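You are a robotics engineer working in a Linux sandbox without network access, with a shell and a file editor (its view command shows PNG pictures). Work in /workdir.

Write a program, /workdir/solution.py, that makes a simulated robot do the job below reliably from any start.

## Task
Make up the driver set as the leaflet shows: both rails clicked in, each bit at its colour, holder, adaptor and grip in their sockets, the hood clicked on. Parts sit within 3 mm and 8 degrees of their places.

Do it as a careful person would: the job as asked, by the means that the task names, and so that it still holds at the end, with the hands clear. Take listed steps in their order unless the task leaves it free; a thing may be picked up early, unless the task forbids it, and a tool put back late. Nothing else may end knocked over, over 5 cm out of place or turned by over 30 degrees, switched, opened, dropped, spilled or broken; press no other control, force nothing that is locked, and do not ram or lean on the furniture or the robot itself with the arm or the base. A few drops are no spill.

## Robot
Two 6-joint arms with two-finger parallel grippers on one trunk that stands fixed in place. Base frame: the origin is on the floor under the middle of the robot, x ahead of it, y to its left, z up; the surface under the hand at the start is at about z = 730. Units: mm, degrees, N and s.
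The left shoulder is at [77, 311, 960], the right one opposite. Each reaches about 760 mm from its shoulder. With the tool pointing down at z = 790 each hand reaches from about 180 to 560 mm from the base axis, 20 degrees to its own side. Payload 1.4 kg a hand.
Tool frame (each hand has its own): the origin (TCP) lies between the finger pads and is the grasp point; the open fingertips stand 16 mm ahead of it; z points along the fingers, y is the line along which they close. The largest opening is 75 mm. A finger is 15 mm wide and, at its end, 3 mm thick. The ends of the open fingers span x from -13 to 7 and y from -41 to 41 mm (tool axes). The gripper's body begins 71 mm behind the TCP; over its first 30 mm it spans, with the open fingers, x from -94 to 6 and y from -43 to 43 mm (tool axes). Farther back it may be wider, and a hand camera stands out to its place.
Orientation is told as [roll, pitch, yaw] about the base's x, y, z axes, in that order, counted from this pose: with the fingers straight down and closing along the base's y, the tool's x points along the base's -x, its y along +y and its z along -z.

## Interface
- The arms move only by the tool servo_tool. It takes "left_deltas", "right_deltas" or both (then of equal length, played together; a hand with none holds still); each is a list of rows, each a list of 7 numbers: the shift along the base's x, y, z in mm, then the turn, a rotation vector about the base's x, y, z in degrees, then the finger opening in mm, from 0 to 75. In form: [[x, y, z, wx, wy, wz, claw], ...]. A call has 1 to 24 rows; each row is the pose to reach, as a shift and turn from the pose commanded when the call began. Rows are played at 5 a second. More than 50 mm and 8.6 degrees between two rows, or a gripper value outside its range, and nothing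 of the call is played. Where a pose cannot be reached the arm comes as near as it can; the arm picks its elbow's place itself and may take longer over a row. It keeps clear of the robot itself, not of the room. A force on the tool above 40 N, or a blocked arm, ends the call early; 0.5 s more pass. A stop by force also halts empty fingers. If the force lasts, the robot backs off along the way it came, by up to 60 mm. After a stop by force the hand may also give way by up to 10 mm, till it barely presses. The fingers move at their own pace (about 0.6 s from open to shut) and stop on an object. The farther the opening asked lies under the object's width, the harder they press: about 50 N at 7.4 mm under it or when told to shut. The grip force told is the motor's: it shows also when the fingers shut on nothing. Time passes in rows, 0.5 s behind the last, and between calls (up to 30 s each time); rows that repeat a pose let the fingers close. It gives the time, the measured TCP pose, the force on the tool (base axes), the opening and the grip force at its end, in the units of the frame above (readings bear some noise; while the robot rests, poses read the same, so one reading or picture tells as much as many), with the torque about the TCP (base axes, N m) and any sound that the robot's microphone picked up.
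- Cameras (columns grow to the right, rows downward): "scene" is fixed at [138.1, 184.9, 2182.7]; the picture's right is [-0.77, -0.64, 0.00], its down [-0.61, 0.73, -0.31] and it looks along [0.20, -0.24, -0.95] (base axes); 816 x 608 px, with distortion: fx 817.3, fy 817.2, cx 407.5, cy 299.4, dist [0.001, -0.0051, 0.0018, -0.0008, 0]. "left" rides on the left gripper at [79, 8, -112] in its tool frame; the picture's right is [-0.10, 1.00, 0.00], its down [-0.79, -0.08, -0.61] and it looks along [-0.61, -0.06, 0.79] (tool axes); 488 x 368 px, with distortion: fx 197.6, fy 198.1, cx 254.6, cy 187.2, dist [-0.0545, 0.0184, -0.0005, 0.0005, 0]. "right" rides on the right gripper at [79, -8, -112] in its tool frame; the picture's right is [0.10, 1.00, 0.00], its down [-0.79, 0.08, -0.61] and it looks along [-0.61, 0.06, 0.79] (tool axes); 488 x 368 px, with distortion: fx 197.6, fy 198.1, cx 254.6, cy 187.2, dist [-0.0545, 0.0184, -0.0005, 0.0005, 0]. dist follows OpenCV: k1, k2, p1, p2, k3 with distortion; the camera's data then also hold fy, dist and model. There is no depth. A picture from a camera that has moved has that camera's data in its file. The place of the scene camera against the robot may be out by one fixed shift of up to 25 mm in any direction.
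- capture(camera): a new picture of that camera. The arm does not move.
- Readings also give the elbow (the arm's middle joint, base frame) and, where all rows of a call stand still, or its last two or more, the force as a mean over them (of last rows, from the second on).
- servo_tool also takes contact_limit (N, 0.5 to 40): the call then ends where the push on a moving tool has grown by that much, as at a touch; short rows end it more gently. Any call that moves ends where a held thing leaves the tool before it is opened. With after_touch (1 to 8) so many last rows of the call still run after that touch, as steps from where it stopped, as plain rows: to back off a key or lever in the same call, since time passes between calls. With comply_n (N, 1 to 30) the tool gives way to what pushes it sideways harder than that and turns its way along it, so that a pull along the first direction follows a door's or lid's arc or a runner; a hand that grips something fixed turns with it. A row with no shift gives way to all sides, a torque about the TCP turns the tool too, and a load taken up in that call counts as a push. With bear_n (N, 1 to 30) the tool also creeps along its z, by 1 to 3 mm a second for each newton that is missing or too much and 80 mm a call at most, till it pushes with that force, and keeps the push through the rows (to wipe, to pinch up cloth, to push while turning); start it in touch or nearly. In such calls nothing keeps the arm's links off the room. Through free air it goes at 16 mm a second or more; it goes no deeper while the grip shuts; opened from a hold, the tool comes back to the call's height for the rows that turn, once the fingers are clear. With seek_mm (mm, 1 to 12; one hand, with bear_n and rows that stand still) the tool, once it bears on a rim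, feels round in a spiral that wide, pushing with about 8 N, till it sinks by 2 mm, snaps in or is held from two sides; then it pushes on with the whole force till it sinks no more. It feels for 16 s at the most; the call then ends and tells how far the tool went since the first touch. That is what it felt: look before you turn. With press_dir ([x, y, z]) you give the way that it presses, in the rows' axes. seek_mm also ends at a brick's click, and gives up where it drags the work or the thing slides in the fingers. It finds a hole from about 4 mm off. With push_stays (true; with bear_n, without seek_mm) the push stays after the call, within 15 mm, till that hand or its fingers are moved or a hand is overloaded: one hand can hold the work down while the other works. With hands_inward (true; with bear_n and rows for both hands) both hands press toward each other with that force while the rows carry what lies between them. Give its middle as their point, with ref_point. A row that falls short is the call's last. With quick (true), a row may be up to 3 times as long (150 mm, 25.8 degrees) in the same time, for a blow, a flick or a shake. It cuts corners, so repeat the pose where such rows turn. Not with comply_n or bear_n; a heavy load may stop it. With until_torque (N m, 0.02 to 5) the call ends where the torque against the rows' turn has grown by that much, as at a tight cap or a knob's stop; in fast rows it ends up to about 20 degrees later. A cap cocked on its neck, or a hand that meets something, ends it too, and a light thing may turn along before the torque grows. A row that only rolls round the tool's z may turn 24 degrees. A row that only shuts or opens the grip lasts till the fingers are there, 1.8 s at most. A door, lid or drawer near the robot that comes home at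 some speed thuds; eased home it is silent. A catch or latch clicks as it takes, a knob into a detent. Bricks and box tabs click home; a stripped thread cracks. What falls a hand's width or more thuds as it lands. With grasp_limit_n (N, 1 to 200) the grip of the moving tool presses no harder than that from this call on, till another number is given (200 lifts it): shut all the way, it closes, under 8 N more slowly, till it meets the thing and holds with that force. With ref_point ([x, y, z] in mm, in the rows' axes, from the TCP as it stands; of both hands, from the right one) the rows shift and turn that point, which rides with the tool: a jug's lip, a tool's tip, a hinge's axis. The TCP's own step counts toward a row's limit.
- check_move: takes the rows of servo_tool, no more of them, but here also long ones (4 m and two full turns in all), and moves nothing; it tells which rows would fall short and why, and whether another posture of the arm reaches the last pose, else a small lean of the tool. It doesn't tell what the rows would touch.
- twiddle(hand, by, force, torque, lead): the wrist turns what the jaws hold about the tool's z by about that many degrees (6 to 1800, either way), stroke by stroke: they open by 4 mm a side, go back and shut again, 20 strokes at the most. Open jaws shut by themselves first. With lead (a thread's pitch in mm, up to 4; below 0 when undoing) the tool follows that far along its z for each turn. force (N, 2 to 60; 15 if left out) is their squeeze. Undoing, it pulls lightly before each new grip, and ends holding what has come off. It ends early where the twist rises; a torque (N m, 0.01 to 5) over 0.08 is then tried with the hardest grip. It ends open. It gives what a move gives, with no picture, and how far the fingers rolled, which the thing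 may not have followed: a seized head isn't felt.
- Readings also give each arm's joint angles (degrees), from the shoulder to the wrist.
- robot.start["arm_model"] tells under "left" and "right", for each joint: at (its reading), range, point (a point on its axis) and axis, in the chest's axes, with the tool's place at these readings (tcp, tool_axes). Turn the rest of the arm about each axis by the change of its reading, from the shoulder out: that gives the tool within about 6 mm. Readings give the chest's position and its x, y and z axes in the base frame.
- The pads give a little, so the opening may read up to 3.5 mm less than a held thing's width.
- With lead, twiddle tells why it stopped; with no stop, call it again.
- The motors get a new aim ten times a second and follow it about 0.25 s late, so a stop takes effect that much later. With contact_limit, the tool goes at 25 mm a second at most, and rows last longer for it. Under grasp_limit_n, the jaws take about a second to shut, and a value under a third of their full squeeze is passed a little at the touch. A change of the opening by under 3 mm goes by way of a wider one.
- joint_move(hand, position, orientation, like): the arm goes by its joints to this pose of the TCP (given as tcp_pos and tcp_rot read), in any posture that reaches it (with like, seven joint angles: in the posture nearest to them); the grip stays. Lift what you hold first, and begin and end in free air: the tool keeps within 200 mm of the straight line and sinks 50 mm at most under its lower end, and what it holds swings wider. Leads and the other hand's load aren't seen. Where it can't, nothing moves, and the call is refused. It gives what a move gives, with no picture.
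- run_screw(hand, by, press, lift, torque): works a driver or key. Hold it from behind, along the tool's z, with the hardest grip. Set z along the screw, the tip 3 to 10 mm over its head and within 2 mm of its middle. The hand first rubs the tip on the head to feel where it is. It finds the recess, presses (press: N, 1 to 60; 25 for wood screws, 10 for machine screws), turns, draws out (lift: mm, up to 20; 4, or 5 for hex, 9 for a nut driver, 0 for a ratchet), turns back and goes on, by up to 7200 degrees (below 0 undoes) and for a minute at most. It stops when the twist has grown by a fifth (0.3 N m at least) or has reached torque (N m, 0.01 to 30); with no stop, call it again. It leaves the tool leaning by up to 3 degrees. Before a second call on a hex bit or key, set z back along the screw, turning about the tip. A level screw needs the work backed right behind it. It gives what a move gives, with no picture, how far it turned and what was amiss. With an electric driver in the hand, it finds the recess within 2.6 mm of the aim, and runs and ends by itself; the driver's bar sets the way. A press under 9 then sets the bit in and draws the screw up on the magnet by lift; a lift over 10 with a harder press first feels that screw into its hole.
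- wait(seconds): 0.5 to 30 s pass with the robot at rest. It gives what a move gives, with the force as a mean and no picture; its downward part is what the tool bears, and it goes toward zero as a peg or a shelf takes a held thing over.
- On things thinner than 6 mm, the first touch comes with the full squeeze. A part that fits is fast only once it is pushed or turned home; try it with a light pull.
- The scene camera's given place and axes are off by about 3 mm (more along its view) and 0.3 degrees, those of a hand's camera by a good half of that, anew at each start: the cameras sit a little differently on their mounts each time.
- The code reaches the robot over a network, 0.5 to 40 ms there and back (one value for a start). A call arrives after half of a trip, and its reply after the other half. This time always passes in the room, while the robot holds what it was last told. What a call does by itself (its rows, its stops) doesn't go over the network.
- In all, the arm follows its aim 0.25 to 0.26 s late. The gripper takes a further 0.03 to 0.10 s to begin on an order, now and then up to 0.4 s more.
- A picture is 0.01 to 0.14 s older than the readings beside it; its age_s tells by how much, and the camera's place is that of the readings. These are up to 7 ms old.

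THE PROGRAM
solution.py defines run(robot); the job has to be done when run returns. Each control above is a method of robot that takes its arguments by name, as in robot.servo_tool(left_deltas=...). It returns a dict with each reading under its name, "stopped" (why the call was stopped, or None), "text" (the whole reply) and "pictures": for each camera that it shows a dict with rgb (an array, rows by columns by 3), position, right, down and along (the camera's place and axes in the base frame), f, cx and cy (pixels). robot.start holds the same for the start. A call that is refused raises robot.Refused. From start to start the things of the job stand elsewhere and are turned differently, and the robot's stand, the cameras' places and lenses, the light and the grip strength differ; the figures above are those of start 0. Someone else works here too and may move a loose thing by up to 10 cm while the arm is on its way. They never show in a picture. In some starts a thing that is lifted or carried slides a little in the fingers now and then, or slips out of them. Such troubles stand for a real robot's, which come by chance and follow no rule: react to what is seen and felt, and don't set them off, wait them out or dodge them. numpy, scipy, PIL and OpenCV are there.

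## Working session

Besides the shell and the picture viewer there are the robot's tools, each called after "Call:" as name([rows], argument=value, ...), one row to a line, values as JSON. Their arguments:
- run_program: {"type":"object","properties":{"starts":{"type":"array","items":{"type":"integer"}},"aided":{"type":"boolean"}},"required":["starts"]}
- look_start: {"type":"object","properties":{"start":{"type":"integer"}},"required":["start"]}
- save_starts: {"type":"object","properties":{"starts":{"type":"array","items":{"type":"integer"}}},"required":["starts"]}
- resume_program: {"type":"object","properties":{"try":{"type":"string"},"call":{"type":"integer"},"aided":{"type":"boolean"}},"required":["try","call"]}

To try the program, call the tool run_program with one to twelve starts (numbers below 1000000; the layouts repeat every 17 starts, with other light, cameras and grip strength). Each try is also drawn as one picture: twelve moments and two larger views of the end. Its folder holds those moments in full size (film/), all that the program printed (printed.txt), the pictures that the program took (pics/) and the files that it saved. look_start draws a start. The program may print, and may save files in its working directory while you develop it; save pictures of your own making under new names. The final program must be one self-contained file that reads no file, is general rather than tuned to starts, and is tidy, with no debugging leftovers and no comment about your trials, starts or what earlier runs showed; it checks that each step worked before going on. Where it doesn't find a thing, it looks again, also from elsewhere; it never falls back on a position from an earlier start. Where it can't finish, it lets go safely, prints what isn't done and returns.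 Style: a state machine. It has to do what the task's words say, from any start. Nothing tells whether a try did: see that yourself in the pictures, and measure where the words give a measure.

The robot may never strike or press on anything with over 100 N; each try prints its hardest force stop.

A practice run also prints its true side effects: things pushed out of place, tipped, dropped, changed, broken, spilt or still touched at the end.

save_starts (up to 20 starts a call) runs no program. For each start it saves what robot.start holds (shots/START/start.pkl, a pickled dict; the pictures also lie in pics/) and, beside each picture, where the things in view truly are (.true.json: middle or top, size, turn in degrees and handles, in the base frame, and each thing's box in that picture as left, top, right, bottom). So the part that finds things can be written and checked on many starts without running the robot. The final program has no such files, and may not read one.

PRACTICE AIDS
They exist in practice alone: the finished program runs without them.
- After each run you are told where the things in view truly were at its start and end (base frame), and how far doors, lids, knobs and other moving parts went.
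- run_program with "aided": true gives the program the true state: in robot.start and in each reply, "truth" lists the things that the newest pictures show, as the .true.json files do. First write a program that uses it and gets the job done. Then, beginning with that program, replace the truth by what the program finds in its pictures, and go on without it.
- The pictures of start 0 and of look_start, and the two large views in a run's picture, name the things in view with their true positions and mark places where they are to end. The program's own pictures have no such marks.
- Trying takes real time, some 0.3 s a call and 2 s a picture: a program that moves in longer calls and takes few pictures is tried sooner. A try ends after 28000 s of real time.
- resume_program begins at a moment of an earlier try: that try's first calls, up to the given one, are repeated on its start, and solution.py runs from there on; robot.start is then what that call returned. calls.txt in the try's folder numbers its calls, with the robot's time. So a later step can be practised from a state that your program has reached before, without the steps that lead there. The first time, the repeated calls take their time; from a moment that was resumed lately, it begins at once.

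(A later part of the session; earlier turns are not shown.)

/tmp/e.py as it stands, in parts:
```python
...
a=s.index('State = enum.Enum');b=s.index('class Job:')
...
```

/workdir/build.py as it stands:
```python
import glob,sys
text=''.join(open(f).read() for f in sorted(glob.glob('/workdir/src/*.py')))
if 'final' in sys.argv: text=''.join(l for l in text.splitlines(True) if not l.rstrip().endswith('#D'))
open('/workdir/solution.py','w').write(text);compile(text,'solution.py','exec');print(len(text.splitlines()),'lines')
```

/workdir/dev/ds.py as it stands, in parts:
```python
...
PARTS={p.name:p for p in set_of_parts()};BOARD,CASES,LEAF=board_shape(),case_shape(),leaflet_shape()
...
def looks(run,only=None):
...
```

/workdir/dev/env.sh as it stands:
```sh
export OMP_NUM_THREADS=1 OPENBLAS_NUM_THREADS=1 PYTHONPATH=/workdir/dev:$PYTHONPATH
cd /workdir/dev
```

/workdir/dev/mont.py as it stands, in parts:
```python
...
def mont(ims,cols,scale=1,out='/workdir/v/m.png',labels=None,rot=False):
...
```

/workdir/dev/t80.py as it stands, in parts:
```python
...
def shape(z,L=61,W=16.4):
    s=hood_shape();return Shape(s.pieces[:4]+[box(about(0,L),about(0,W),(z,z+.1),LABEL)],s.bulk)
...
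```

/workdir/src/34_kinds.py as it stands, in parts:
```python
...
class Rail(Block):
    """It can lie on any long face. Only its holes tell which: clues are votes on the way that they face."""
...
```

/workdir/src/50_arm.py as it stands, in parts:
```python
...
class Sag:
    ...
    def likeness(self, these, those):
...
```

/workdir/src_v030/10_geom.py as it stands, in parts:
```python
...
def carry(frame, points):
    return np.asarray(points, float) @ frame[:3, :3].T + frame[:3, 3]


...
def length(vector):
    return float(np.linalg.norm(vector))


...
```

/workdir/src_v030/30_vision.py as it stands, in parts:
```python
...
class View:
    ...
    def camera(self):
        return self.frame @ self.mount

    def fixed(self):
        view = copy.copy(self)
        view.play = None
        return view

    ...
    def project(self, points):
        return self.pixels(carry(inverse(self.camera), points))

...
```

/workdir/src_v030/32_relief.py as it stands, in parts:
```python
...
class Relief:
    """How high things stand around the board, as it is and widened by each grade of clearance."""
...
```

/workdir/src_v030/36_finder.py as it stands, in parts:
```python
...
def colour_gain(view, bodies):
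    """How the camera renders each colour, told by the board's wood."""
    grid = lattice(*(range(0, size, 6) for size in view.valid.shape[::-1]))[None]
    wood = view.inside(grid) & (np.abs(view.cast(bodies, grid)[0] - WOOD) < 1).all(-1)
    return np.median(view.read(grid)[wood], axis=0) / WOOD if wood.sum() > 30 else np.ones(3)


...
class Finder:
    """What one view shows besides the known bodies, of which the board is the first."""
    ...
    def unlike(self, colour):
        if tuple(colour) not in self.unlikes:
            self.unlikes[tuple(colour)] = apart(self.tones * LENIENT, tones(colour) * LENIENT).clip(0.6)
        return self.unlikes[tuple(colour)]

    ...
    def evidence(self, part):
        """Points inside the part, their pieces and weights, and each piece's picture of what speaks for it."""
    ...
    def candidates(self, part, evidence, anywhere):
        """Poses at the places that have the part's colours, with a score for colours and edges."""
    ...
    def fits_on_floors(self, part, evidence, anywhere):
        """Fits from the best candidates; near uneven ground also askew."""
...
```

View /workdir/v/a.png

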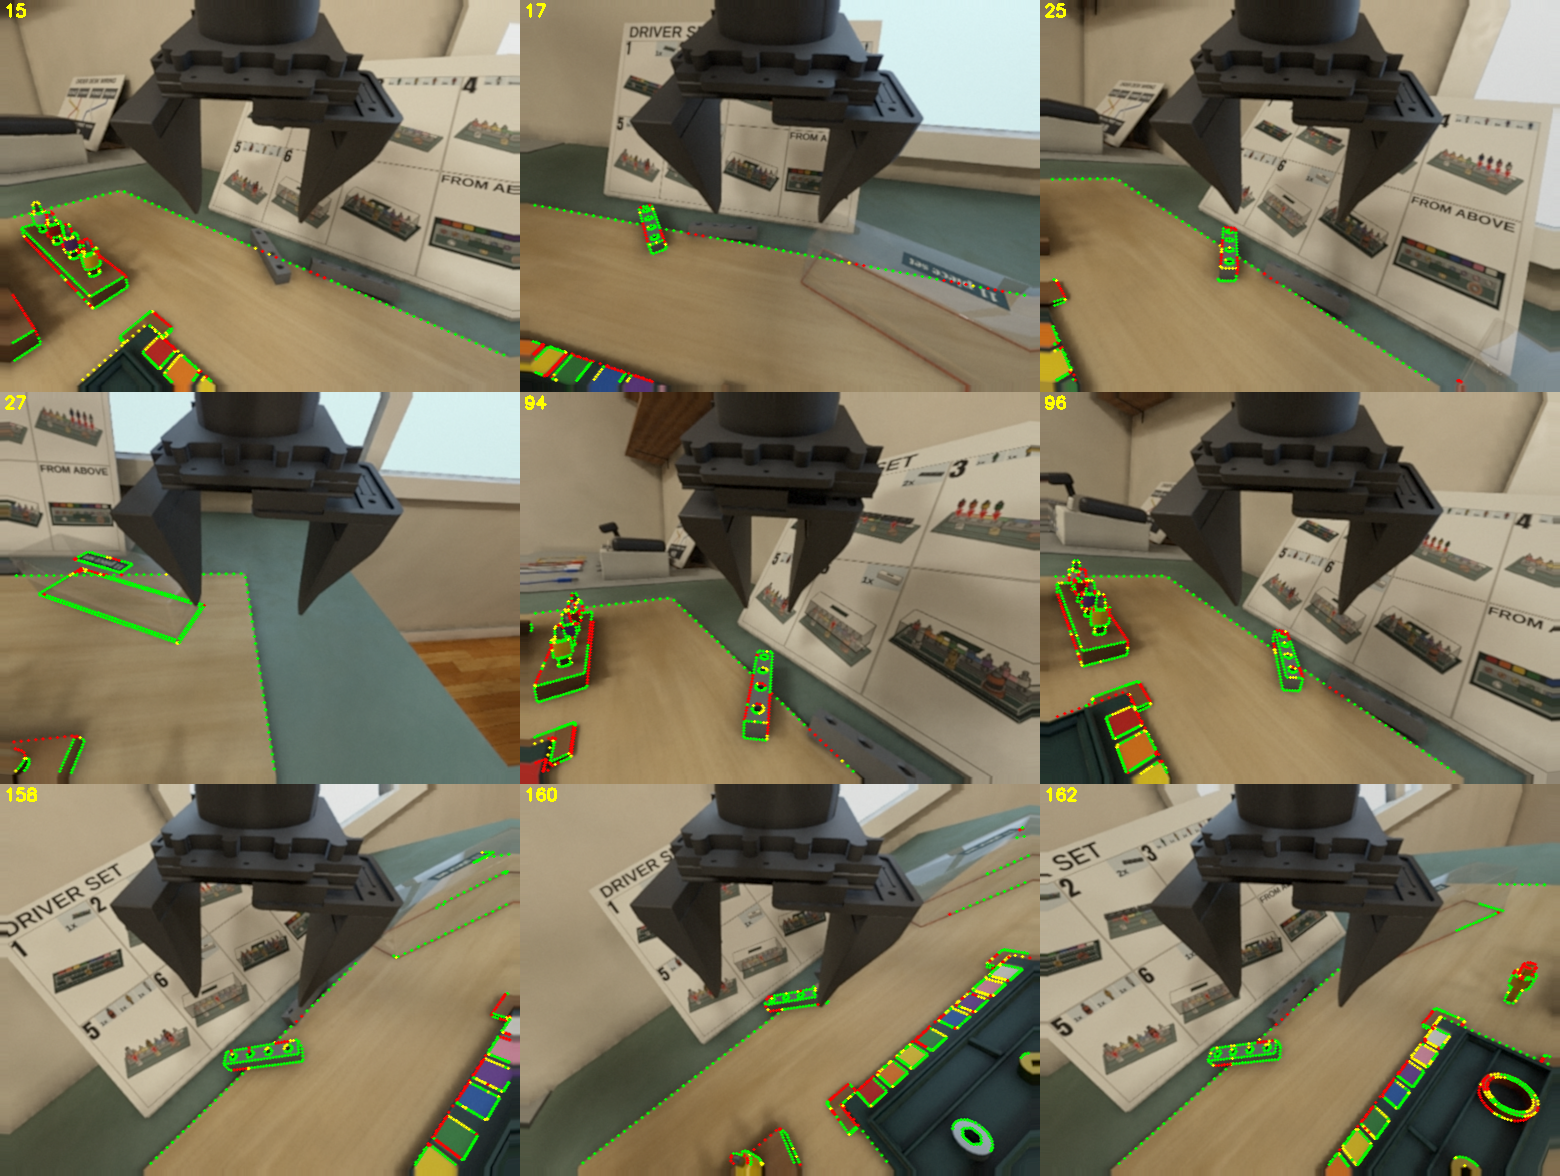

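```bash
. /workdir/dev/env.sh; cd ..; python3 build.py; cd dev; cat > t88.py <<'E'
from ds import *
run=sys.argv[1];ims=[];L=[]
for s,v,B,K,T in looks(run,eval(sys.argv[2])):
    known=[]
    for (n,f,h,u,_,_) in s['parts']:
        p=copy.copy(PARTS[n]);p.frame=f;p.used=u;known.append(p)
    g=Relief(B[0],B[:3]);F=Finder(v.fixed(),B+known,g);p=Rail(47)
    tr=[f for n,f,t in T if n=='rail' and abs(t['centre'][2]-743)<2][0];c=carry(tr,p.middle)
    ev=F.evidence(p);px=v.project(c[None])[0].astype(int)
    print(s['n'],'true colour',F.likeness(ev,tr[None]).round(2),'rgb',v.image[px[1],px[0]].round(),'gain',colour_gain(v,B).round(2),'odd',F.odd[px[1],px[0]].round(2),'unlike',[F.unlike(k)[px[1],px[0]].round(2) for k in p.shape.pieces[0].colours],'reach',round(length(c-v.camera[:3,3])))
    print('   cands',[(round(sc,2),round(length(carry(f,p.middle)-c))) for sc,f in F.candidates(p,ev,True)])
    for t in F.fits_on_floors(p,ev,True): print('   ',round(length(t.centre-c)),'askew',t.askew,'m %.2f seen %d col %.2f merit %.2f through %.2f sight %.2f'%(t.match,t.seen,t.colour,t.merit,t.through,t.sight),t.among,t.credible)
    x,y=px;cut=lambda a:a[max(y-50,0):y+50,max(x-70,0):x+70][::-1,::-1]
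    ims+=[cv2.resize(cut(np.uint8(v.image.clip(0,127)*2)[:,:,::-1]),(420,300)),cv2.resize(cut(np.dstack([np.uint8((ev[3][0]+1)*100)]*3)),(420,300))];L+=[s['n']]*2
mont(ims,4,1,'/workdir/v/a.png',L)
E
python3 t88.py 039_start151 '[15,17,25,51,96,98]'
```

```text
2573 lines
15 true colour [0.61] rgb [59. 55. 47.] gain [0.83 0.82 0.81] odd 1.36 unlike [np.float32(0.6), np.float32(0.99)] reach 262
   cands [(np.float64(0.75), 95), (np.float64(0.43), 94), (np.float64(0.44), 10), (np.float64(0.49), 16), (np.float64(0.47), 10), (np.float64(0.41), 17), (np.float64(0.7), 96), (np.float64(0.31), 13), (np.float64(0.35), 50), (np.float64(0.32), 49), (np.float64(0.45), 6), (np.float64(0.5), 18), (np.float64(0.49), 14), (np.float64(0.49), 91), (np.float64(0.49), 8), (np.float64(0.4), 45), (np.float64(0.43), 46), (np.float64(0.45), 10), (np.float64(0.41), 16), (np.float64(0.51), 8), (np.float64(0.51), 13), (np.float64(0.41), 42), (np.float64(0.33), 45), (np.float64(0.71), 95), (np.float64(0.37), 45), (np.float64(0.17), 57), (np.float64(0.43), 18), (np.float64(0.57), 97), (np.float64(0.4), 40), (np.float64(0.69), 96), (np.float64(0.49), 10), (np.float64(0.22), 62), (np.float64(0.27), 70), (np.float64(0.16), 93)]
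    95 askew False m 0.86 seen 111 col 0.79 merit 1.25 through 0.05 sight 1.00 False True
    95 askew False m 0.83 seen 73 col 0.77 merit 1.12 through 0.06 sight 1.00 False True
    95 askew False m 0.68 seen 74 col 0.79 merit 1.02 through 0.06 sight 1.00 False True
    96 askew False m 0.70 seen 108 col 0.78 merit 1.05 through 0.05 sight 1.00 False True
    96 askew False m 0.37 seen 51 col 0.75 merit 0.25 through 0.07 sight 1.00 False False
    100 askew False m 0.42 seen 68 col 0.65 merit 0.25 through 0.07 sight 1.00 False False
    95 askew False m 0.46 seen 49 col 0.66 merit 0.24 through 0.08 sight 1.00 False False
    97 askew False m 0.52 seen 84 col 0.77 merit 0.46 through 0.06 sight 1.00 False False
    111 askew True m 0.36 seen 50 col 0.43 merit 0.44 through 0.08 sight 1.00 False False
    111 askew True m 0.45 seen 80 col 0.43 merit 0.15 through 0.06 sight 1.00 False False
    112 askew True m 0.56 seen 55 col 0.43 merit 0.59 through 0.07 sight 1.00 False False
    112 askew True m 0.62 seen 84 col 0.46 merit 0.47 through 0.06 sight 1.00 False False
    7 askew False m 0.30 seen 162 col 0.58 merit 0.30 through 0.00 sight 1.00 False False
    7 askew False m 0.40 seen 113 col 0.59 merit 0.35 through 0.00 sight 1.00 False False
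    11 askew False m 0.18 seen 166 col 0.67 merit 0.34 through 0.00 sight 1.00 False False
    8 askew False m 0.41 seen 114 col 0.59 merit 0.37 through 0.00 sight 1.00 False False
    7 askew True m 0.49 seen 76 col 0.77 merit 0.79 through 0.00 sight 1.00 False False
    6 askew True m 0.50 seen 75 col 0.73 merit 0.70 through 0.00 sight 1.00 False False
    13 askew True m 0.21 seen 170 col 0.72 merit 0.19 through 0.27 sight 1.00 False False
    12 askew True m 0.36 seen 79 col 0.63 merit 0.23 through 0.32 sight 1.00 False False
    6 askew False m 0.22 seen 127 col 0.68 merit 0.51 through 0.45 sight 1.00 False False
    7 askew False m 0.47 seen 87 col 0.64 merit 0.74 through 0.16 sight 1.00 False False
    9 askew False m 0.44 seen 88 col 0.63 merit 0.65 through 0.06 sight 1.00 False False
    10 askew False m 0.31 seen 151 col 0.61 merit 0.61 through 0.00 sight 1.00 False False
    15 askew True m 0.22 seen 169 col 0.63 merit 0.28 through 0.27 sight 1.00 False False
    12 askew True m 0.37 seen 79 col 0.63 merit 0.28 through 0.32 sight 1.00 False False
    4 askew True m 0.48 seen 60 col 0.74 merit 0.68 through 0.00 sight 1.00 False False
    12 askew True m 0.46 seen 76 col 0.77 merit 0.56 through 0.00 sight 1.00 False False
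    10 askew False m 0.37 seen 111 col 0.62 merit 0.35 through 0.00 sight 1.00 False False
    11 askew False m 0.27 seen 165 col 0.60 merit 0.38 through 0.05 sight 1.00 False False
    10 askew False m 0.38 seen 110 col 0.63 merit 0.34 through 0.00 sight 1.00 False False
    20 askew False m 0.29 seen 149 col 0.59 merit 0.29 through 0.00 sight 1.00 False False
    12 askew True m 0.36 seen 80 col 0.69 merit 0.24 through 0.32 sight 1.00 False False
    13 askew True m 0.20 seen 171 col 0.63 merit 0.13 through 0.27 sight 1.00 False False
    8 askew True m 0.49 seen 77 col 0.68 merit 0.66 through 0.00 sight 1.00 False False
    13 askew True m 0.49 seen 77 col 0.76 merit 0.59 through 0.00 sight 1.00 False False
    97 askew False m 0.56 seen 84 col 0.72 merit 0.47 through 0.06 sight 1.00 False False
    90 askew False m 0.44 seen 51 col 0.78 merit 0.28 through 0.07 sight 1.00 False False
    100 askew False m 0.43 seen 68 col 0.56 merit 0.21 through 0.07 sight 1.00 False False
    96 askew False m 0.37 seen 51 col 0.72 merit 0.23 through 0.07 sight 1.00 False False
    102 askew True m 0.54 seen 93 col 0.50 merit 0.71 through 0.05 sight 1.00 False False
    100 askew True m 0.66 seen 65 col 0.60 merit 0.67 through 0.06 sight 1.00 False False
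    100 askew True m 0.67 seen 98 col 0.58 merit 0.79 through 0.06 sight 1.00 False True
    101 askew True m 0.63 seen 63 col 0.56 merit 0.74 through 0.07 sight 1.00 False True
17 true colour [1.35] rgb [62. 58. 51.] gain [0.71 0.7  0.69] odd 2.11 unlike [np.float32(0.68), np.float32(0.69)] reach 277
   cands [(np.float64(0.55), 6), (np.float64(0.55), 6), (np.float64(0.55), 7), (np.float64(0.58), 13), (np.float64(0.54), 6), (np.float64(0.55), 6), (np.float64(0.58), 15), (np.float64(0.37), 8), (np.float64(0.49), 10), (np.float64(0.58), 15), (np.float64(0.34), 22), (np.float64(0.48), 12), (np.float64(0.59), 13), (np.float64(0.58), 15), (np.float64(0.54), 14), (np.float64(0.3), 69), (np.float64(0.49), 14), (np.float64(0.38), 41), (np.float64(0.39), 8), (np.float64(0.52), 7), (np.float64(0.39), 52), (np.float64(0.32), 37), (np.float64(0.37), 52), (np.float64(0.53), 23), (np.float64(0.47), 30), (np.float64(0.33), 47), (np.float64(0.23), 95), (np.float64(0.27), 92), (np.float64(-0.05), 103), (np.float64(0.34), 114), (np.float64(-0.03), 92), (np.float64(0.08), 69), (np.float64(0.2), 156), (np.float64(0.35), 292), (np.float64(0.21), 281), (np.float64(0.05), 249), (np.float64(0.22), 153), (np.float64(0.27), 37), (np.float64(0.24), 279)]
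    10 askew False m 0.43 seen 81 col 1.41 merit 0.60 through 0.00 sight 1.00 False False
    10 askew False m 0.33 seen 119 col 1.37 merit 0.64 through 0.00 sight 1.00 False False
    8 askew False m 0.43 seen 81 col 1.38 merit 0.61 through 0.00 sight 1.00 False False
    8 askew False m 0.40 seen 118 col 1.37 merit 0.62 through 0.00 sight 1.00 False False
    20 askew True m 0.19 seen 82 col 0.87 merit 0.26 through 0.36 sight 1.00 False False
    20 askew True m 0.19 seen 127 col 1.13 merit 0.36 through 0.39 sight 1.00 False False
    17 askew True m 0.23 seen 79 col 1.24 merit 0.32 through 0.30 sight 1.00 False False
    20 askew True m 0.12 seen 110 col 1.11 merit 0.33 through 0.27 sight 1.00 False False
    8 askew False m 0.27 seen 106 col 1.39 merit 0.77 through 0.00 sight 1.00 False False
    8 askew False m 0.53 seen 56 col 1.12 merit 0.48 through 0.49 sight 1.00 False False
    7 askew False m 0.39 seen 79 col 1.12 merit 0.39 through 0.37 sight 1.00 False False
    9 askew False m 0.43 seen 55 col 0.92 merit 0.39 through 0.49 sight 1.00 False False
    11 askew True m 0.37 seen 110 col 1.38 merit 0.62 through 0.00 sight 1.00 False False
    12 askew True m 0.26 seen 79 col 1.26 merit 0.49 through 0.29 sight 1.00 False False
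    15 askew True m 0.14 seen 121 col 0.89 merit 0.18 through 0.37 sight 1.00 False False
    15 askew True m 0.18 seen 81 col 0.83 merit 0.15 through 0.35 sight 1.00 False False
    10 askew False m 0.41 seen 82 col 1.42 merit 0.60 through 0.00 sight 1.00 False False
    10 askew False m 0.33 seen 119 col 1.38 merit 0.65 through 0.00 sight 1.00 False False
    8 askew False m 0.37 seen 81 col 1.38 merit 0.54 through 0.00 sight 1.00 False False
    8 askew False m 0.41 seen 118 col 1.36 merit 0.63 through 0.00 sight 1.00 False False
    16 askew True m 0.21 seen 81 col 0.84 merit 0.20 through 0.35 sight 1.00 False False
    14 askew True m 0.17 seen 129 col 1.28 merit 0.35 through 0.27 sight 1.00 False False
    12 askew True m 0.22 seen 83 col 1.33 merit 0.30 through 0.26 sight 1.00 False False
    16 askew True m 0.15 seen 114 col 0.85 merit 0.22 through 0.28 sight 1.00 False False
    20 askew False m 0.34 seen 120 col 1.28 merit 0.64 through 0.00 sight 1.00 False False
    22 askew False m 0.37 seen 82 col 1.26 merit 0.51 through 0.00 sight 1.00 False False
    20 askew False m 0.40 seen 82 col 1.28 merit 0.55 through 0.00 sight 1.00 False False
    24 askew False m 0.28 seen 119 col 1.23 merit 0.49 through 0.00 sight 1.00 False False
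    15 askew True m 0.13 seen 115 col 1.20 merit 0.51 through 0.34 sight 1.00 False False
    14 askew True m 0.38 seen 79 col 1.39 merit 0.27 through 0.00 sight 1.00 False False
    15 askew True m 0.27 seen 70 col 1.43 merit 0.15 through 0.00 sight 1.00 False False
    11 askew True m 0.34 seen 108 col 1.42 merit 0.30 through 0.00 sight 1.00 False False
    18 askew False m 0.19 seen 96 col 1.33 merit 0.69 through 0.27 sight 1.00 False False
    8 askew False m 0.52 seen 55 col 1.16 merit 0.47 through 0.49 sight 1.00 False False
    12 askew False m 0.29 seen 85 col 1.14 merit 0.29 through 0.43 sight 1.00 False False
    9 askew False m 0.39 seen 55 col 0.92 merit 0.35 through 0.49 sight 1.00 False False
    8 askew False m 0.28 seen 54 col 0.88 merit 0.24 through 0.45 sight 1.00 False False
    9 askew False m 0.45 seen 71 col 1.09 merit 0.45 through 0.41 sight 1.00 False False
    8 askew False m 0.46 seen 54 col 1.00 merit 0.41 through 0.47 sight 1.00 False False
    7 askew False m 0.21 seen 91 col 1.39 merit 0.71 through 0.23 sight 1.00 False False
    17 askew True m 0.20 seen 82 col 0.90 merit 0.30 through 0.34 sight 1.00 False False
    15 askew True m 0.18 seen 129 col 1.28 merit 0.34 through 0.27 sight 1.00 False False
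    16 askew True m 0.24 seen 81 col 1.28 merit 0.38 through 0.28 sight 1.00 False False
    17 askew True m 0.14 seen 111 col 0.84 merit 0.24 through 0.31 sight 1.00 False False
25 true colour [0.13] rgb [64. 60. 52.] gain [0.79 0.78 0.76] odd 0.34 unlike [np.float32(0.6), np.float32(0.75)] reach 225
   cands [(np.float64(0.02), 116), (np.float64(0.36), 38), (np.float64(0.34), 40), (np.float64(0.31), 50), (np.float64(0.33), 81), (np.float64(-0.03), 93), (np.float64(0.03), 56), (np.float64(0.31), 7), (np.float64(0.17), 30), (np.float64(0.28), 7), (np.float64(0.31), 7), (np.float64(0.33), 10), (np.float64(0.26), 33), (np.float64(0.23), 17), (np.float64(0.33), 7), (np.float64(0.38), 103), (np.float64(0.52), 168), (np.float64(0.29), 7), (np.float64(0.33), 8), (np.float64(0.3), 48), (np.float64(-0.04), 90), (np.float64(0.32), 12), (np.float64(0.1), 31), (np.float64(-0.01), 92)]
    167 askew False m 0.33 seen 40 col -0.07 merit 0.13 through 0.75 sight 0.23 True False
    168 askew False m 0.71 seen 33 col 0.11 merit 0.51 through 0.77 sight 0.24 True False
    167 askew False m 0.62 seen 34 col -0.14 merit 0.34 through 0.77 sight 0.39 True False
    167 askew False m 0.70 seen 33 col 0.06 merit 0.53 through 0.77 sight 0.24 True False
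    154 askew True m 0.15 seen 160 col -0.77 merit -0.32 through 0.62 sight 0.57 False False
    154 askew True m 0.31 seen 84 col -0.83 merit -0.28 through 0.67 sight 0.54 False False
    158 askew True m 0.23 seen 74 col -0.50 merit -0.32 through 0.74 sight 0.50 True False
    158 askew True m 0.15 seen 133 col -0.88 merit -0.71 through 0.66 sight 0.56 True False
    107 askew False m 0.39 seen 204 col -0.15 merit 0.26 through 0.00 sight 1.00 False False
    107 askew False m 0.57 seen 139 col -0.16 merit 0.44 through 0.00 sight 1.00 False False
    109 askew False m 0.59 seen 137 col -0.19 merit 0.40 through 0.00 sight 1.00 False False
    107 askew False m 0.40 seen 191 col -0.10 merit 0.35 through 0.00 sight 1.00 False False
    43 askew False m 0.40 seen 123 col 0.26 merit 0.53 through 0.00 sight 1.00 False False
    43 askew False m 0.54 seen 85 col 0.19 merit 0.54 through 0.00 sight 1.00 False False
    40 askew False m 0.40 seen 139 col 0.22 merit 0.46 through 0.00 sight 1.00 False False
    40 askew False m 0.57 seen 84 col 0.19 merit 0.61 through 0.00 sight 1.00 False False
    49 askew True m 0.32 seen 143 col -0.22 merit 0.11 through 0.00 sight 1.00 False False
    47 askew True m 0.35 seen 93 col -0.15 merit -0.04 through 0.00 sight 1.00 False False
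    50 askew True m 0.35 seen 138 col -0.23 merit -0.12 through 0.00 sight 1.00 False False
    47 askew True m 0.39 seen 94 col -0.05 merit 0.22 through 0.00 sight 1.00 False False
    45 askew False m 0.43 seen 123 col 0.23 merit 0.55 through 0.00 sight 1.00 False False
    44 askew False m 0.55 seen 87 col 0.10 merit 0.50 through 0.00 sight 1.00 False False
    41 askew False m 0.40 seen 133 col 0.19 merit 0.45 through 0.00 sight 1.00 False False
    41 askew False m 0.55 seen 89 col 0.13 merit 0.57 through 0.00 sight 1.00 False False
    45 askew True m 0.33 seen 129 col -0.18 merit 0.15 through 0.00 sight 1.00 False False
    43 askew True m 0.37 seen 88 col -0.02 merit 0.11 through 0.00 sight 1.00 False False
    41 askew True m 0.30 seen 130 col -0.03 merit 0.14 through 0.00 sight 1.00 False False
    42 askew True m 0.43 seen 87 col 0.00 merit 0.32 through 0.00 sight 1.00 False False
    7 askew False m 0.31 seen 156 col 0.10 merit 0.09 through 0.00 sight 1.00 False False
    9 askew False m 0.37 seen 109 col 0.15 merit 0.16 through 0.22 sight 1.00 False False
    11 askew False m 0.20 seen 165 col 0.21 merit 0.11 through 0.23 sight 1.00 False False
    10 askew False m 0.26 seen 110 col 0.16 merit 0.04 through 0.18 sight 1.00 False False
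    7 askew False m 0.13 seen 118 col 0.23 merit 0.25 through 0.49 sight 1.00 False False
    9 askew False m 0.24 seen 68 col 0.19 merit -0.22 through 0.54 sight 1.00 False False
    8 askew False m 0.35 seen 96 col 0.21 merit -0.05 through 0.47 sight 1.00 False False
    9 askew False m 0.20 seen 69 col 0.23 merit -0.15 through 0.52 sight 1.00 False False
    11 askew True m 0.46 seen 151 col 0.16 merit 0.28 through 0.08 sight 1.00 False False
    9 askew True m 0.30 seen 109 col 0.12 merit 0.17 through 0.10 sight 1.00 False False
    11 askew True m 0.17 seen 157 col 0.26 merit 0.12 through 0.33 sight 1.00 False False
    12 askew True m 0.20 seen 109 col 0.21 merit 0.11 through 0.36 sight 1.00 False False
51 true colour [0.03] rgb [53. 49. 41.] gain [0.76 0.74 0.71] odd 0.64 unlike [np.float32(0.6), np.float32(0.99)] reach 312
   cands [(np.float64(0.41), 55), (np.float64(0.28), 49), (np.float64(0.34), 58), (np.float64(0.4), 54), (np.float64(0.39), 56), (np.float64(0.19), 57), (np.float64(0.18), 37), (np.float64(0.12), 97), (np.float64(0.08), 48), (np.float64(0.38), 75), (np.float64(0.05), 165), (np.float64(0.26), 36), (np.float64(0.28), 18), (np.float64(0.34), 34), (np.float64(0.24), 25), (np.float64(0.19), 7), (np.float64(0.31), 9), (np.float64(0.14), 107), (np.float64(0.26), 30), (np.float64(0.21), 37), (np.float64(0.35), 29), (np.float64(-0.1), 133), (np.float64(0.35), 12)]
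    60 askew False m 0.59 seen 119 col 0.48 merit 0.78 through 0.00 sight 1.00 False False
    61 askew False m 0.41 seen 174 col 0.41 merit 0.57 through 0.00 sight 1.00 False False
    63 askew False m 0.58 seen 117 col 0.36 merit 0.66 through 0.00 sight 1.00 False False
    58 askew False m 0.42 seen 172 col 0.31 merit 0.57 through 0.00 sight 1.00 False False
    57 askew False m 0.42 seen 172 col 0.41 merit 0.62 through 0.00 sight 1.00 False False
    56 askew False m 0.60 seen 124 col 0.26 merit 0.63 through 0.00 sight 1.00 False False
    61 askew False m 0.42 seen 173 col 0.47 merit 0.60 through 0.00 sight 1.00 False False
    54 askew False m 0.59 seen 125 col 0.38 merit 0.73 through 0.00 sight 1.00 False False
    52 askew True m 0.35 seen 179 col -0.28 merit 0.12 through 0.00 sight 0.90 False False
    53 askew True m 0.39 seen 122 col -0.35 merit -0.11 through 0.00 sight 0.93 False False
    51 askew True m 0.41 seen 174 col -0.23 merit 0.14 through 0.00 sight 0.93 False False
    52 askew True m 0.35 seen 122 col -0.10 merit 0.10 through 0.00 sight 0.93 False False
    82 askew False m 0.58 seen 97 col 0.46 merit 0.76 through 0.06 sight 1.00 False False
    83 askew False m 0.42 seen 144 col 0.43 merit 0.58 through 0.05 sight 1.00 False False
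    83 askew False m 0.56 seen 98 col 0.30 merit 0.61 through 0.00 sight 1.00 False False
    80 askew False m 0.40 seen 147 col 0.34 merit 0.57 through 0.00 sight 1.00 False False
    6 askew False m 0.31 seen 89 col -0.02 merit 0.01 through 0.00 sight 0.61 False False
    11 askew False m 0.30 seen 53 col 0.15 merit 0.03 through 0.00 sight 0.69 False False
    10 askew False m 0.38 seen 52 col 0.03 merit 0.04 through 0.00 sight 0.69 False False
    14 askew False m 0.20 seen 108 col 0.10 merit 0.05 through 0.50 sight 0.69 False False
    11 askew True m 0.56 seen 52 col 0.17 merit 0.56 through 0.23 sight 0.71 False False
    15 askew True m 0.43 seen 46 col 0.17 merit 0.28 through 0.00 sight 0.73 False False
    16 askew True m 0.26 seen 40 col 0.20 merit -0.12 through 0.48 sight 0.71 False False
    17 askew True m 0.23 seen 136 col 0.15 merit 0.04 through 0.48 sight 0.71 False False
    23 askew False m 0.31 seen 184 col 0.16 merit 0.10 through 0.00 sight 0.81 False False
    28 askew False m 0.36 seen 136 col 0.19 merit 0.10 through 0.00 sight 0.93 False False
    31 askew False m 0.27 seen 205 col 0.24 merit 0.19 through 0.04 sight 0.94 False False
    28 askew False m 0.43 seen 135 col 0.20 merit 0.16 through 0.00 sight 0.92 False False
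    41 askew False m 0.26 seen 191 col 0.23 merit 0.08 through 0.32 sight 1.00 False False
    34 askew False m 0.32 seen 140 col 0.27 merit 0.10 through 0.14 sight 0.99 False False
    31 askew False m 0.21 seen 210 col 0.25 merit 0.15 through 0.29 sight 0.94 False False
    31 askew False m 0.39 seen 136 col 0.22 merit 0.15 through 0.05 sight 0.94 False False
    29 askew True m 0.59 seen 79 col 0.21 merit 0.61 through 0.46 sight 0.95 False False
    27 askew True m 0.52 seen 110 col 0.28 merit 0.45 through 0.00 sight 0.95 False False
    35 askew True m 0.20 seen 210 col 0.21 merit 0.06 through 0.51 sight 0.96 False False
    33 askew True m 0.38 seen 87 col 0.12 merit -0.05 through 0.61 sight 0.98 False False
96 true colour [0.11] rgb [56. 52. 44.] gain [0.78 0.76 0.72] odd 0.2 unlike [np.float32(0.6), np.float32(0.92)] reach 232
   cands [(np.float64(0.32), 49), (np.float64(0.36), 38), (np.float64(0.34), 44), (np.float64(0.07), 35), (np.float64(0.36), 75), (np.float64(0.3), 56), (np.float64(0.35), 65), (np.float64(0.25), 19), (np.float64(0.23), 45), (np.float64(0.37), 54), (np.float64(0.37), 11), (np.float64(0.29), 64), (np.float64(0.25), 8), (np.float64(0.25), 20), (np.float64(0.13), 53), (np.float64(0.29), 18), (np.float64(0.37), 11)]
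    13 askew False m 0.19 seen 205 col 0.17 merit 0.07 through 0.34 sight 1.00 False False
    8 askew False m 0.28 seen 136 col 0.11 merit -0.02 through 0.00 sight 1.00 False False
    9 askew False m 0.31 seen 135 col 0.11 merit 0.08 through 0.24 sight 1.00 False False
    7 askew False m 0.22 seen 192 col 0.10 merit -0.02 through 0.00 sight 1.00 False False
    15 askew True m 0.13 seen 196 col 0.16 merit -0.11 through 0.40 sight 1.00 False False
    10 askew True m 0.41 seen 131 col 0.16 merit 0.21 through 0.18 sight 1.00 False False
    12 askew True m 0.44 seen 94 col 0.13 merit 0.32 through 0.00 sight 1.00 False False
    14 askew True m 0.48 seen 156 col 0.20 merit 0.30 through 0.14 sight 1.00 False False
    58 askew False m 0.52 seen 141 col 0.24 merit 0.59 through 0.00 sight 1.00 False False
    53 askew False m 0.39 seen 198 col 0.14 merit 0.41 through 0.00 sight 1.00 False False
    63 askew False m 0.55 seen 139 col 0.10 merit 0.50 through 0.00 sight 1.00 False False
    59 askew False m 0.38 seen 188 col 0.09 merit 0.42 through 0.00 sight 1.00 False False
    78 askew False m 0.41 seen 206 col 0.01 merit 0.42 through 0.00 sight 0.95 False False
    77 askew False m 0.59 seen 144 col -0.02 merit 0.48 through 0.00 sight 0.95 False False
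    71 askew False m 0.43 seen 217 col 0.10 merit 0.43 through 0.00 sight 0.96 False False
    75 askew False m 0.59 seen 142 col -0.01 merit 0.54 through 0.00 sight 0.94 False False
    76 askew True m 0.38 seen 214 col -0.57 merit -0.10 through 0.00 sight 1.00 False False
    75 askew True m 0.53 seen 149 col -0.62 merit 0.02 through 0.00 sight 1.00 False False
    73 askew True m 0.36 seen 206 col -0.47 merit -0.17 through 0.00 sight 1.00 False False
    72 askew True m 0.50 seen 148 col -0.51 merit 0.13 through 0.00 sight 1.00 False False
    42 askew False m 0.48 seen 101 col 0.41 merit 0.63 through 0.00 sight 1.00 False False
    41 askew False m 0.37 seen 153 col 0.31 merit 0.47 through 0.00 sight 1.00 False False
    45 askew False m 0.56 seen 101 col 0.24 merit 0.58 through 0.00 sight 1.00 False False
    44 askew False m 0.40 seen 143 col 0.26 merit 0.53 through 0.00 sight 1.00 False False
    68 askew False m 0.41 seen 204 col 0.12 merit 0.47 through 0.00 sight 1.00 False False
    68 askew False m 0.58 seen 146 col 0.08 merit 0.52 through 0.00 sight 1.00 False False
    67 askew False m 0.39 seen 218 col 0.11 merit 0.40 through 0.00 sight 0.99 False False
    66 askew False m 0.55 seen 149 col 0.10 merit 0.55 through 0.00 sight 0.99 False False
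    76 askew True m 0.39 seen 220 col -0.59 merit 0.01 through 0.00 sight 1.00 False False
    77 askew True m 0.50 seen 153 col -0.60 merit -0.03 through 0.00 sight 1.00 False False
    78 askew True m 0.42 seen 213 col -0.56 merit -0.01 through 0.00 sight 1.00 False False
    74 askew True m 0.52 seen 149 col -0.55 merit 0.14 through 0.00 sight 1.00 False False
    48 askew False m 0.34 seen 139 col 0.25 merit 0.30 through 0.00 sight 1.00 False False
    46 askew False m 0.54 seen 99 col 0.23 merit 0.55 through 0.00 sight 1.00 False False
    40 askew False m 0.38 seen 153 col 0.32 merit 0.49 through 0.00 sight 1.00 False False
    42 askew False m 0.49 seen 101 col 0.28 merit 0.58 through 0.00 sight 1.00 False False
    48 askew True m 0.38 seen 144 col -0.04 merit 0.27 through 0.00 sight 1.00 False False
    47 askew True m 0.44 seen 99 col -0.22 merit 0.16 through 0.00 sight 1.00 False False
    47 askew True m 0.37 seen 140 col -0.07 merit 0.19 through 0.00 sight 1.00 False False
    48 askew True m 0.44 seen 99 col 0.01 merit 0.19 through 0.00 sight 1.00 False False
98 true colour [-0.28] rgb [53. 50. 42.] gain [0.74 0.72 0.68] odd 0.3 unlike [np.float32(0.6), np.float32(0.83)] reach 257
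   cands [(np.float64(0.39), 57), (np.float64(0.38), 44), (np.float64(0.38), 54), (np.float64(0.38), 54), (np.float64(0.37), 37), (np.float64(0.14), 27), (np.float64(0.38), 40), (np.float64(0.14), 8), (np.float64(0.39), 55), (np.float64(-0.04), 53), (np.float64(0.38), 37), (np.float64(0.37), 38), (np.float64(0.34), 47), (np.float64(0.38), 42), (np.float64(0.23), 125), (np.float64(0.24), 121), (np.float64(0.25), 144)]
    59 askew False m 0.56 seen 116 col 0.30 merit 0.66 through 0.00 sight 1.00 False False
    62 askew False m 0.39 seen 167 col 0.21 merit 0.45 through 0.00 sight 1.00 False False
    65 askew False m 0.50 seen 110 col 0.17 merit 0.48 through 0.00 sight 1.00 False False
    64 askew False m 0.34 seen 160 col 0.25 merit 0.46 through 0.00 sight 1.00 False False
    43 askew False m 0.42 seen 196 col 0.24 merit 0.48 through 0.00 sight 1.00 False False
    42 askew False m 0.59 seen 137 col 0.22 merit 0.65 through 0.00 sight 1.00 False False
    46 askew False m 0.60 seen 135 col 0.08 merit 0.54 through 0.00 sight 1.00 False False
    45 askew False m 0.42 seen 192 col 0.17 merit 0.51 through 0.00 sight 1.00 False False
    40 askew False m 0.43 seen 207 col 0.21 merit 0.48 through 0.00 sight 1.00 False False
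    41 askew False m 0.60 seen 142 col 0.17 merit 0.64 through 0.00 sight 1.00 False False
    44 askew False m 0.62 seen 140 col 0.02 merit 0.53 through 0.00 sight 1.00 False False
    44 askew False m 0.44 seen 197 col 0.16 merit 0.52 through 0.00 sight 1.00 False False
    49 askew False m 0.40 seen 180 col 0.24 merit 0.52 through 0.00 sight 1.00 False False
    48 askew False m 0.57 seen 130 col 0.08 merit 0.51 through 0.00 sight 1.00 False False
    44 askew False m 0.42 seen 195 col 0.25 merit 0.49 through 0.00 sight 1.00 False False
    45 askew False m 0.60 seen 132 col 0.22 merit 0.65 through 0.00 sight 1.00 False False
    50 askew True m 0.35 seen 192 col -0.45 merit -0.04 through 0.00 sight 1.00 False False
    50 askew True m 0.45 seen 131 col -0.51 merit -0.01 through 0.00 sight 1.00 False False
    49 askew True m 0.48 seen 184 col -0.42 merit 0.11 through 0.00 sight 1.00 False False
    47 askew True m 0.27 seen 133 col -0.09 merit 0.07 through 0.00 sight 1.00 False False
    44 askew False m 0.43 seen 206 col 0.14 merit 0.51 through 0.00 sight 1.00 False False
    43 askew False m 0.61 seen 151 col -0.03 merit 0.50 through 0.00 sight 1.00 False False
    40 askew False m 0.46 seen 223 col 0.13 merit 0.47 through 0.00 sight 1.00 False False
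    40 askew False m 0.65 seen 153 col 0.09 merit 0.64 through 0.00 sight 1.00 False False
    46 askew True m 0.35 seen 205 col -0.49 merit -0.05 through 0.00 sight 1.00 False False
    48 askew True m 0.44 seen 136 col -0.57 merit -0.03 through 0.00 sight 1.00 False False
    47 askew True m 0.46 seen 193 col -0.50 merit -0.07 through 0.00 sight 1.00 False False
    46 askew True m 0.30 seen 137 col -0.07 merit -0.05 through 0.00 sight 1.00 False False
    136 askew False m 0.36 seen 92 col -0.31 merit 0.21 through 0.62 sight 1.00 False False
    138 askew False m 0.37 seen 62 col -0.35 merit 0.09 through 0.66 sight 1.00 False False
    138 askew False m 0.37 seen 61 col -0.32 merit 0.16 through 0.69 sight 1.00 False False
    148 askew False m 0.38 seen 98 col -0.23 merit 0.22 through 0.34 sight 1.00 False False
    144 askew True m 0.32 seen 109 col -0.23 merit 0.04 through 0.00 sight 1.00 False False
    148 askew True m 0.22 seen 68 col -0.21 merit -0.08 through 0.26 sight 1.00 False False
    148 askew True m 0.36 seen 69 col -0.17 merit 0.17 through 0.05 sight 1.00 False False
    148 askew True m 0.34 seen 100 col -0.28 merit 0.05 through 0.00 sight 1.00 False False
```

View /workdir/v/a.png

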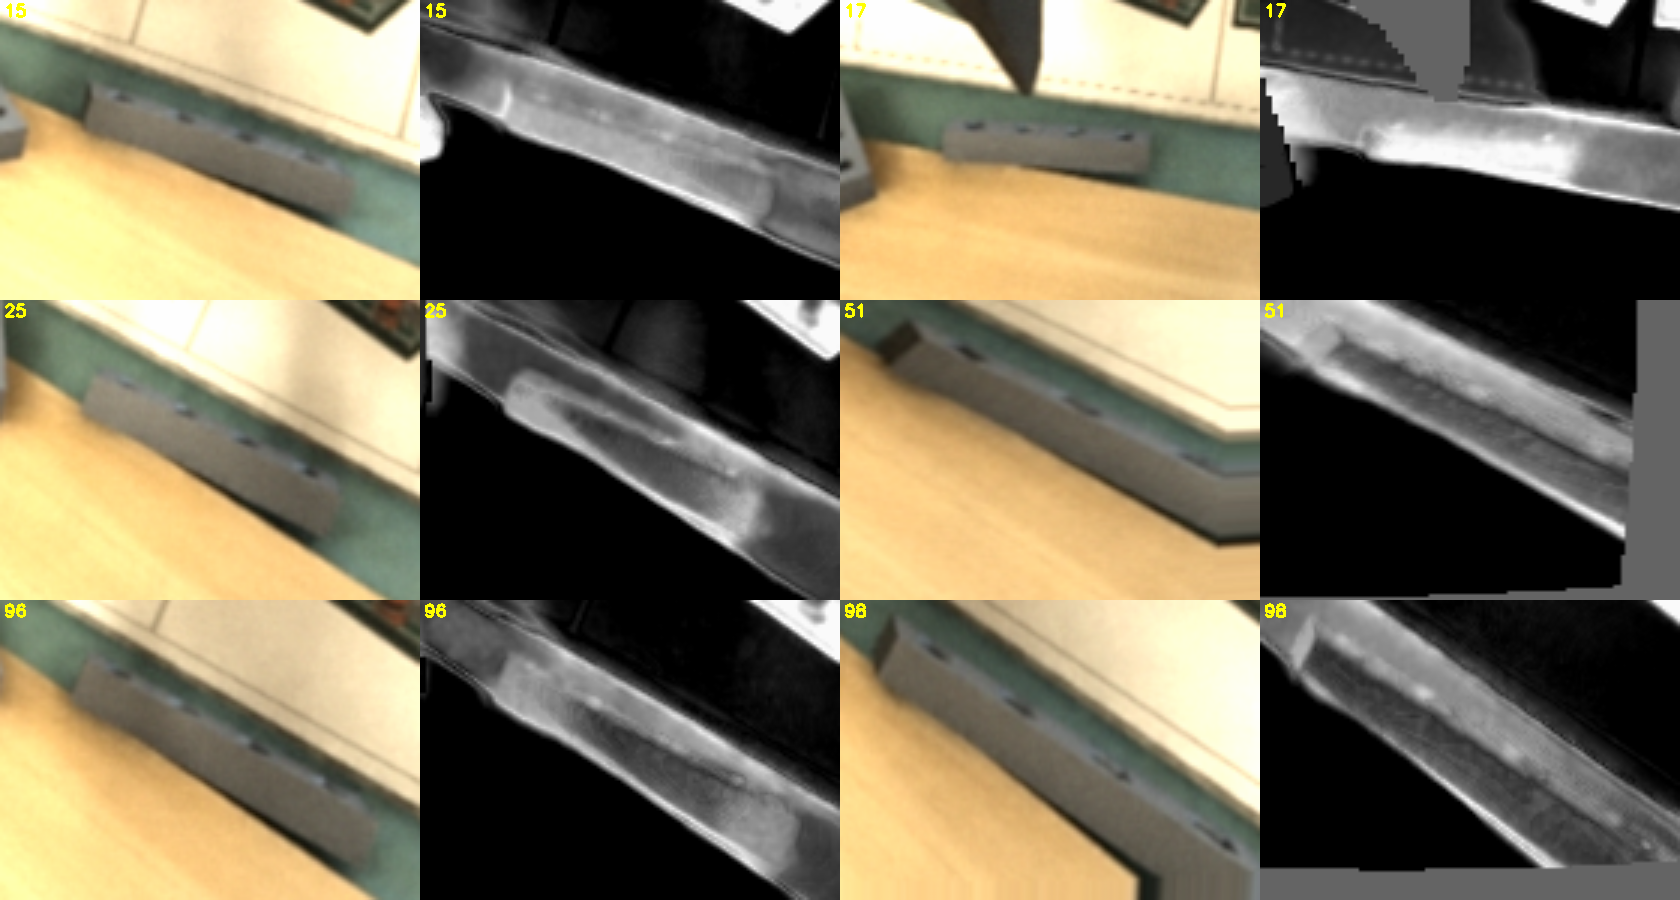

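```bash
cd /workdir && wc -l src/*.py && cat dev/var.txt dev/limit.txt && ls
```

```text
     1 src/05_dev.py
   101 src/10_geom.py
   104 src/20_solid.py
   118 src/25_parts.py
   297 src/30_vision.py
   100 src/32_relief.py
   238 src/34_kinds.py
   282 src/36_finder.py
    82 src/40_chain.py
   251 src/50_arm.py
   278 src/60_bench.py
   168 src/70_plan.py
   107 src/80_hands.py
   446 src/90_job.py
  2573 total
dict()
dict(setbacks=10,calls=1500,real=3500)
build.py
dev
final_v027.py
pics
runs
shots
solution.py
src
src_v016
src_v021
src_v022
src_v023
src_v024
src_v027
src_v028
src_v029
src_v030
start0
v
```

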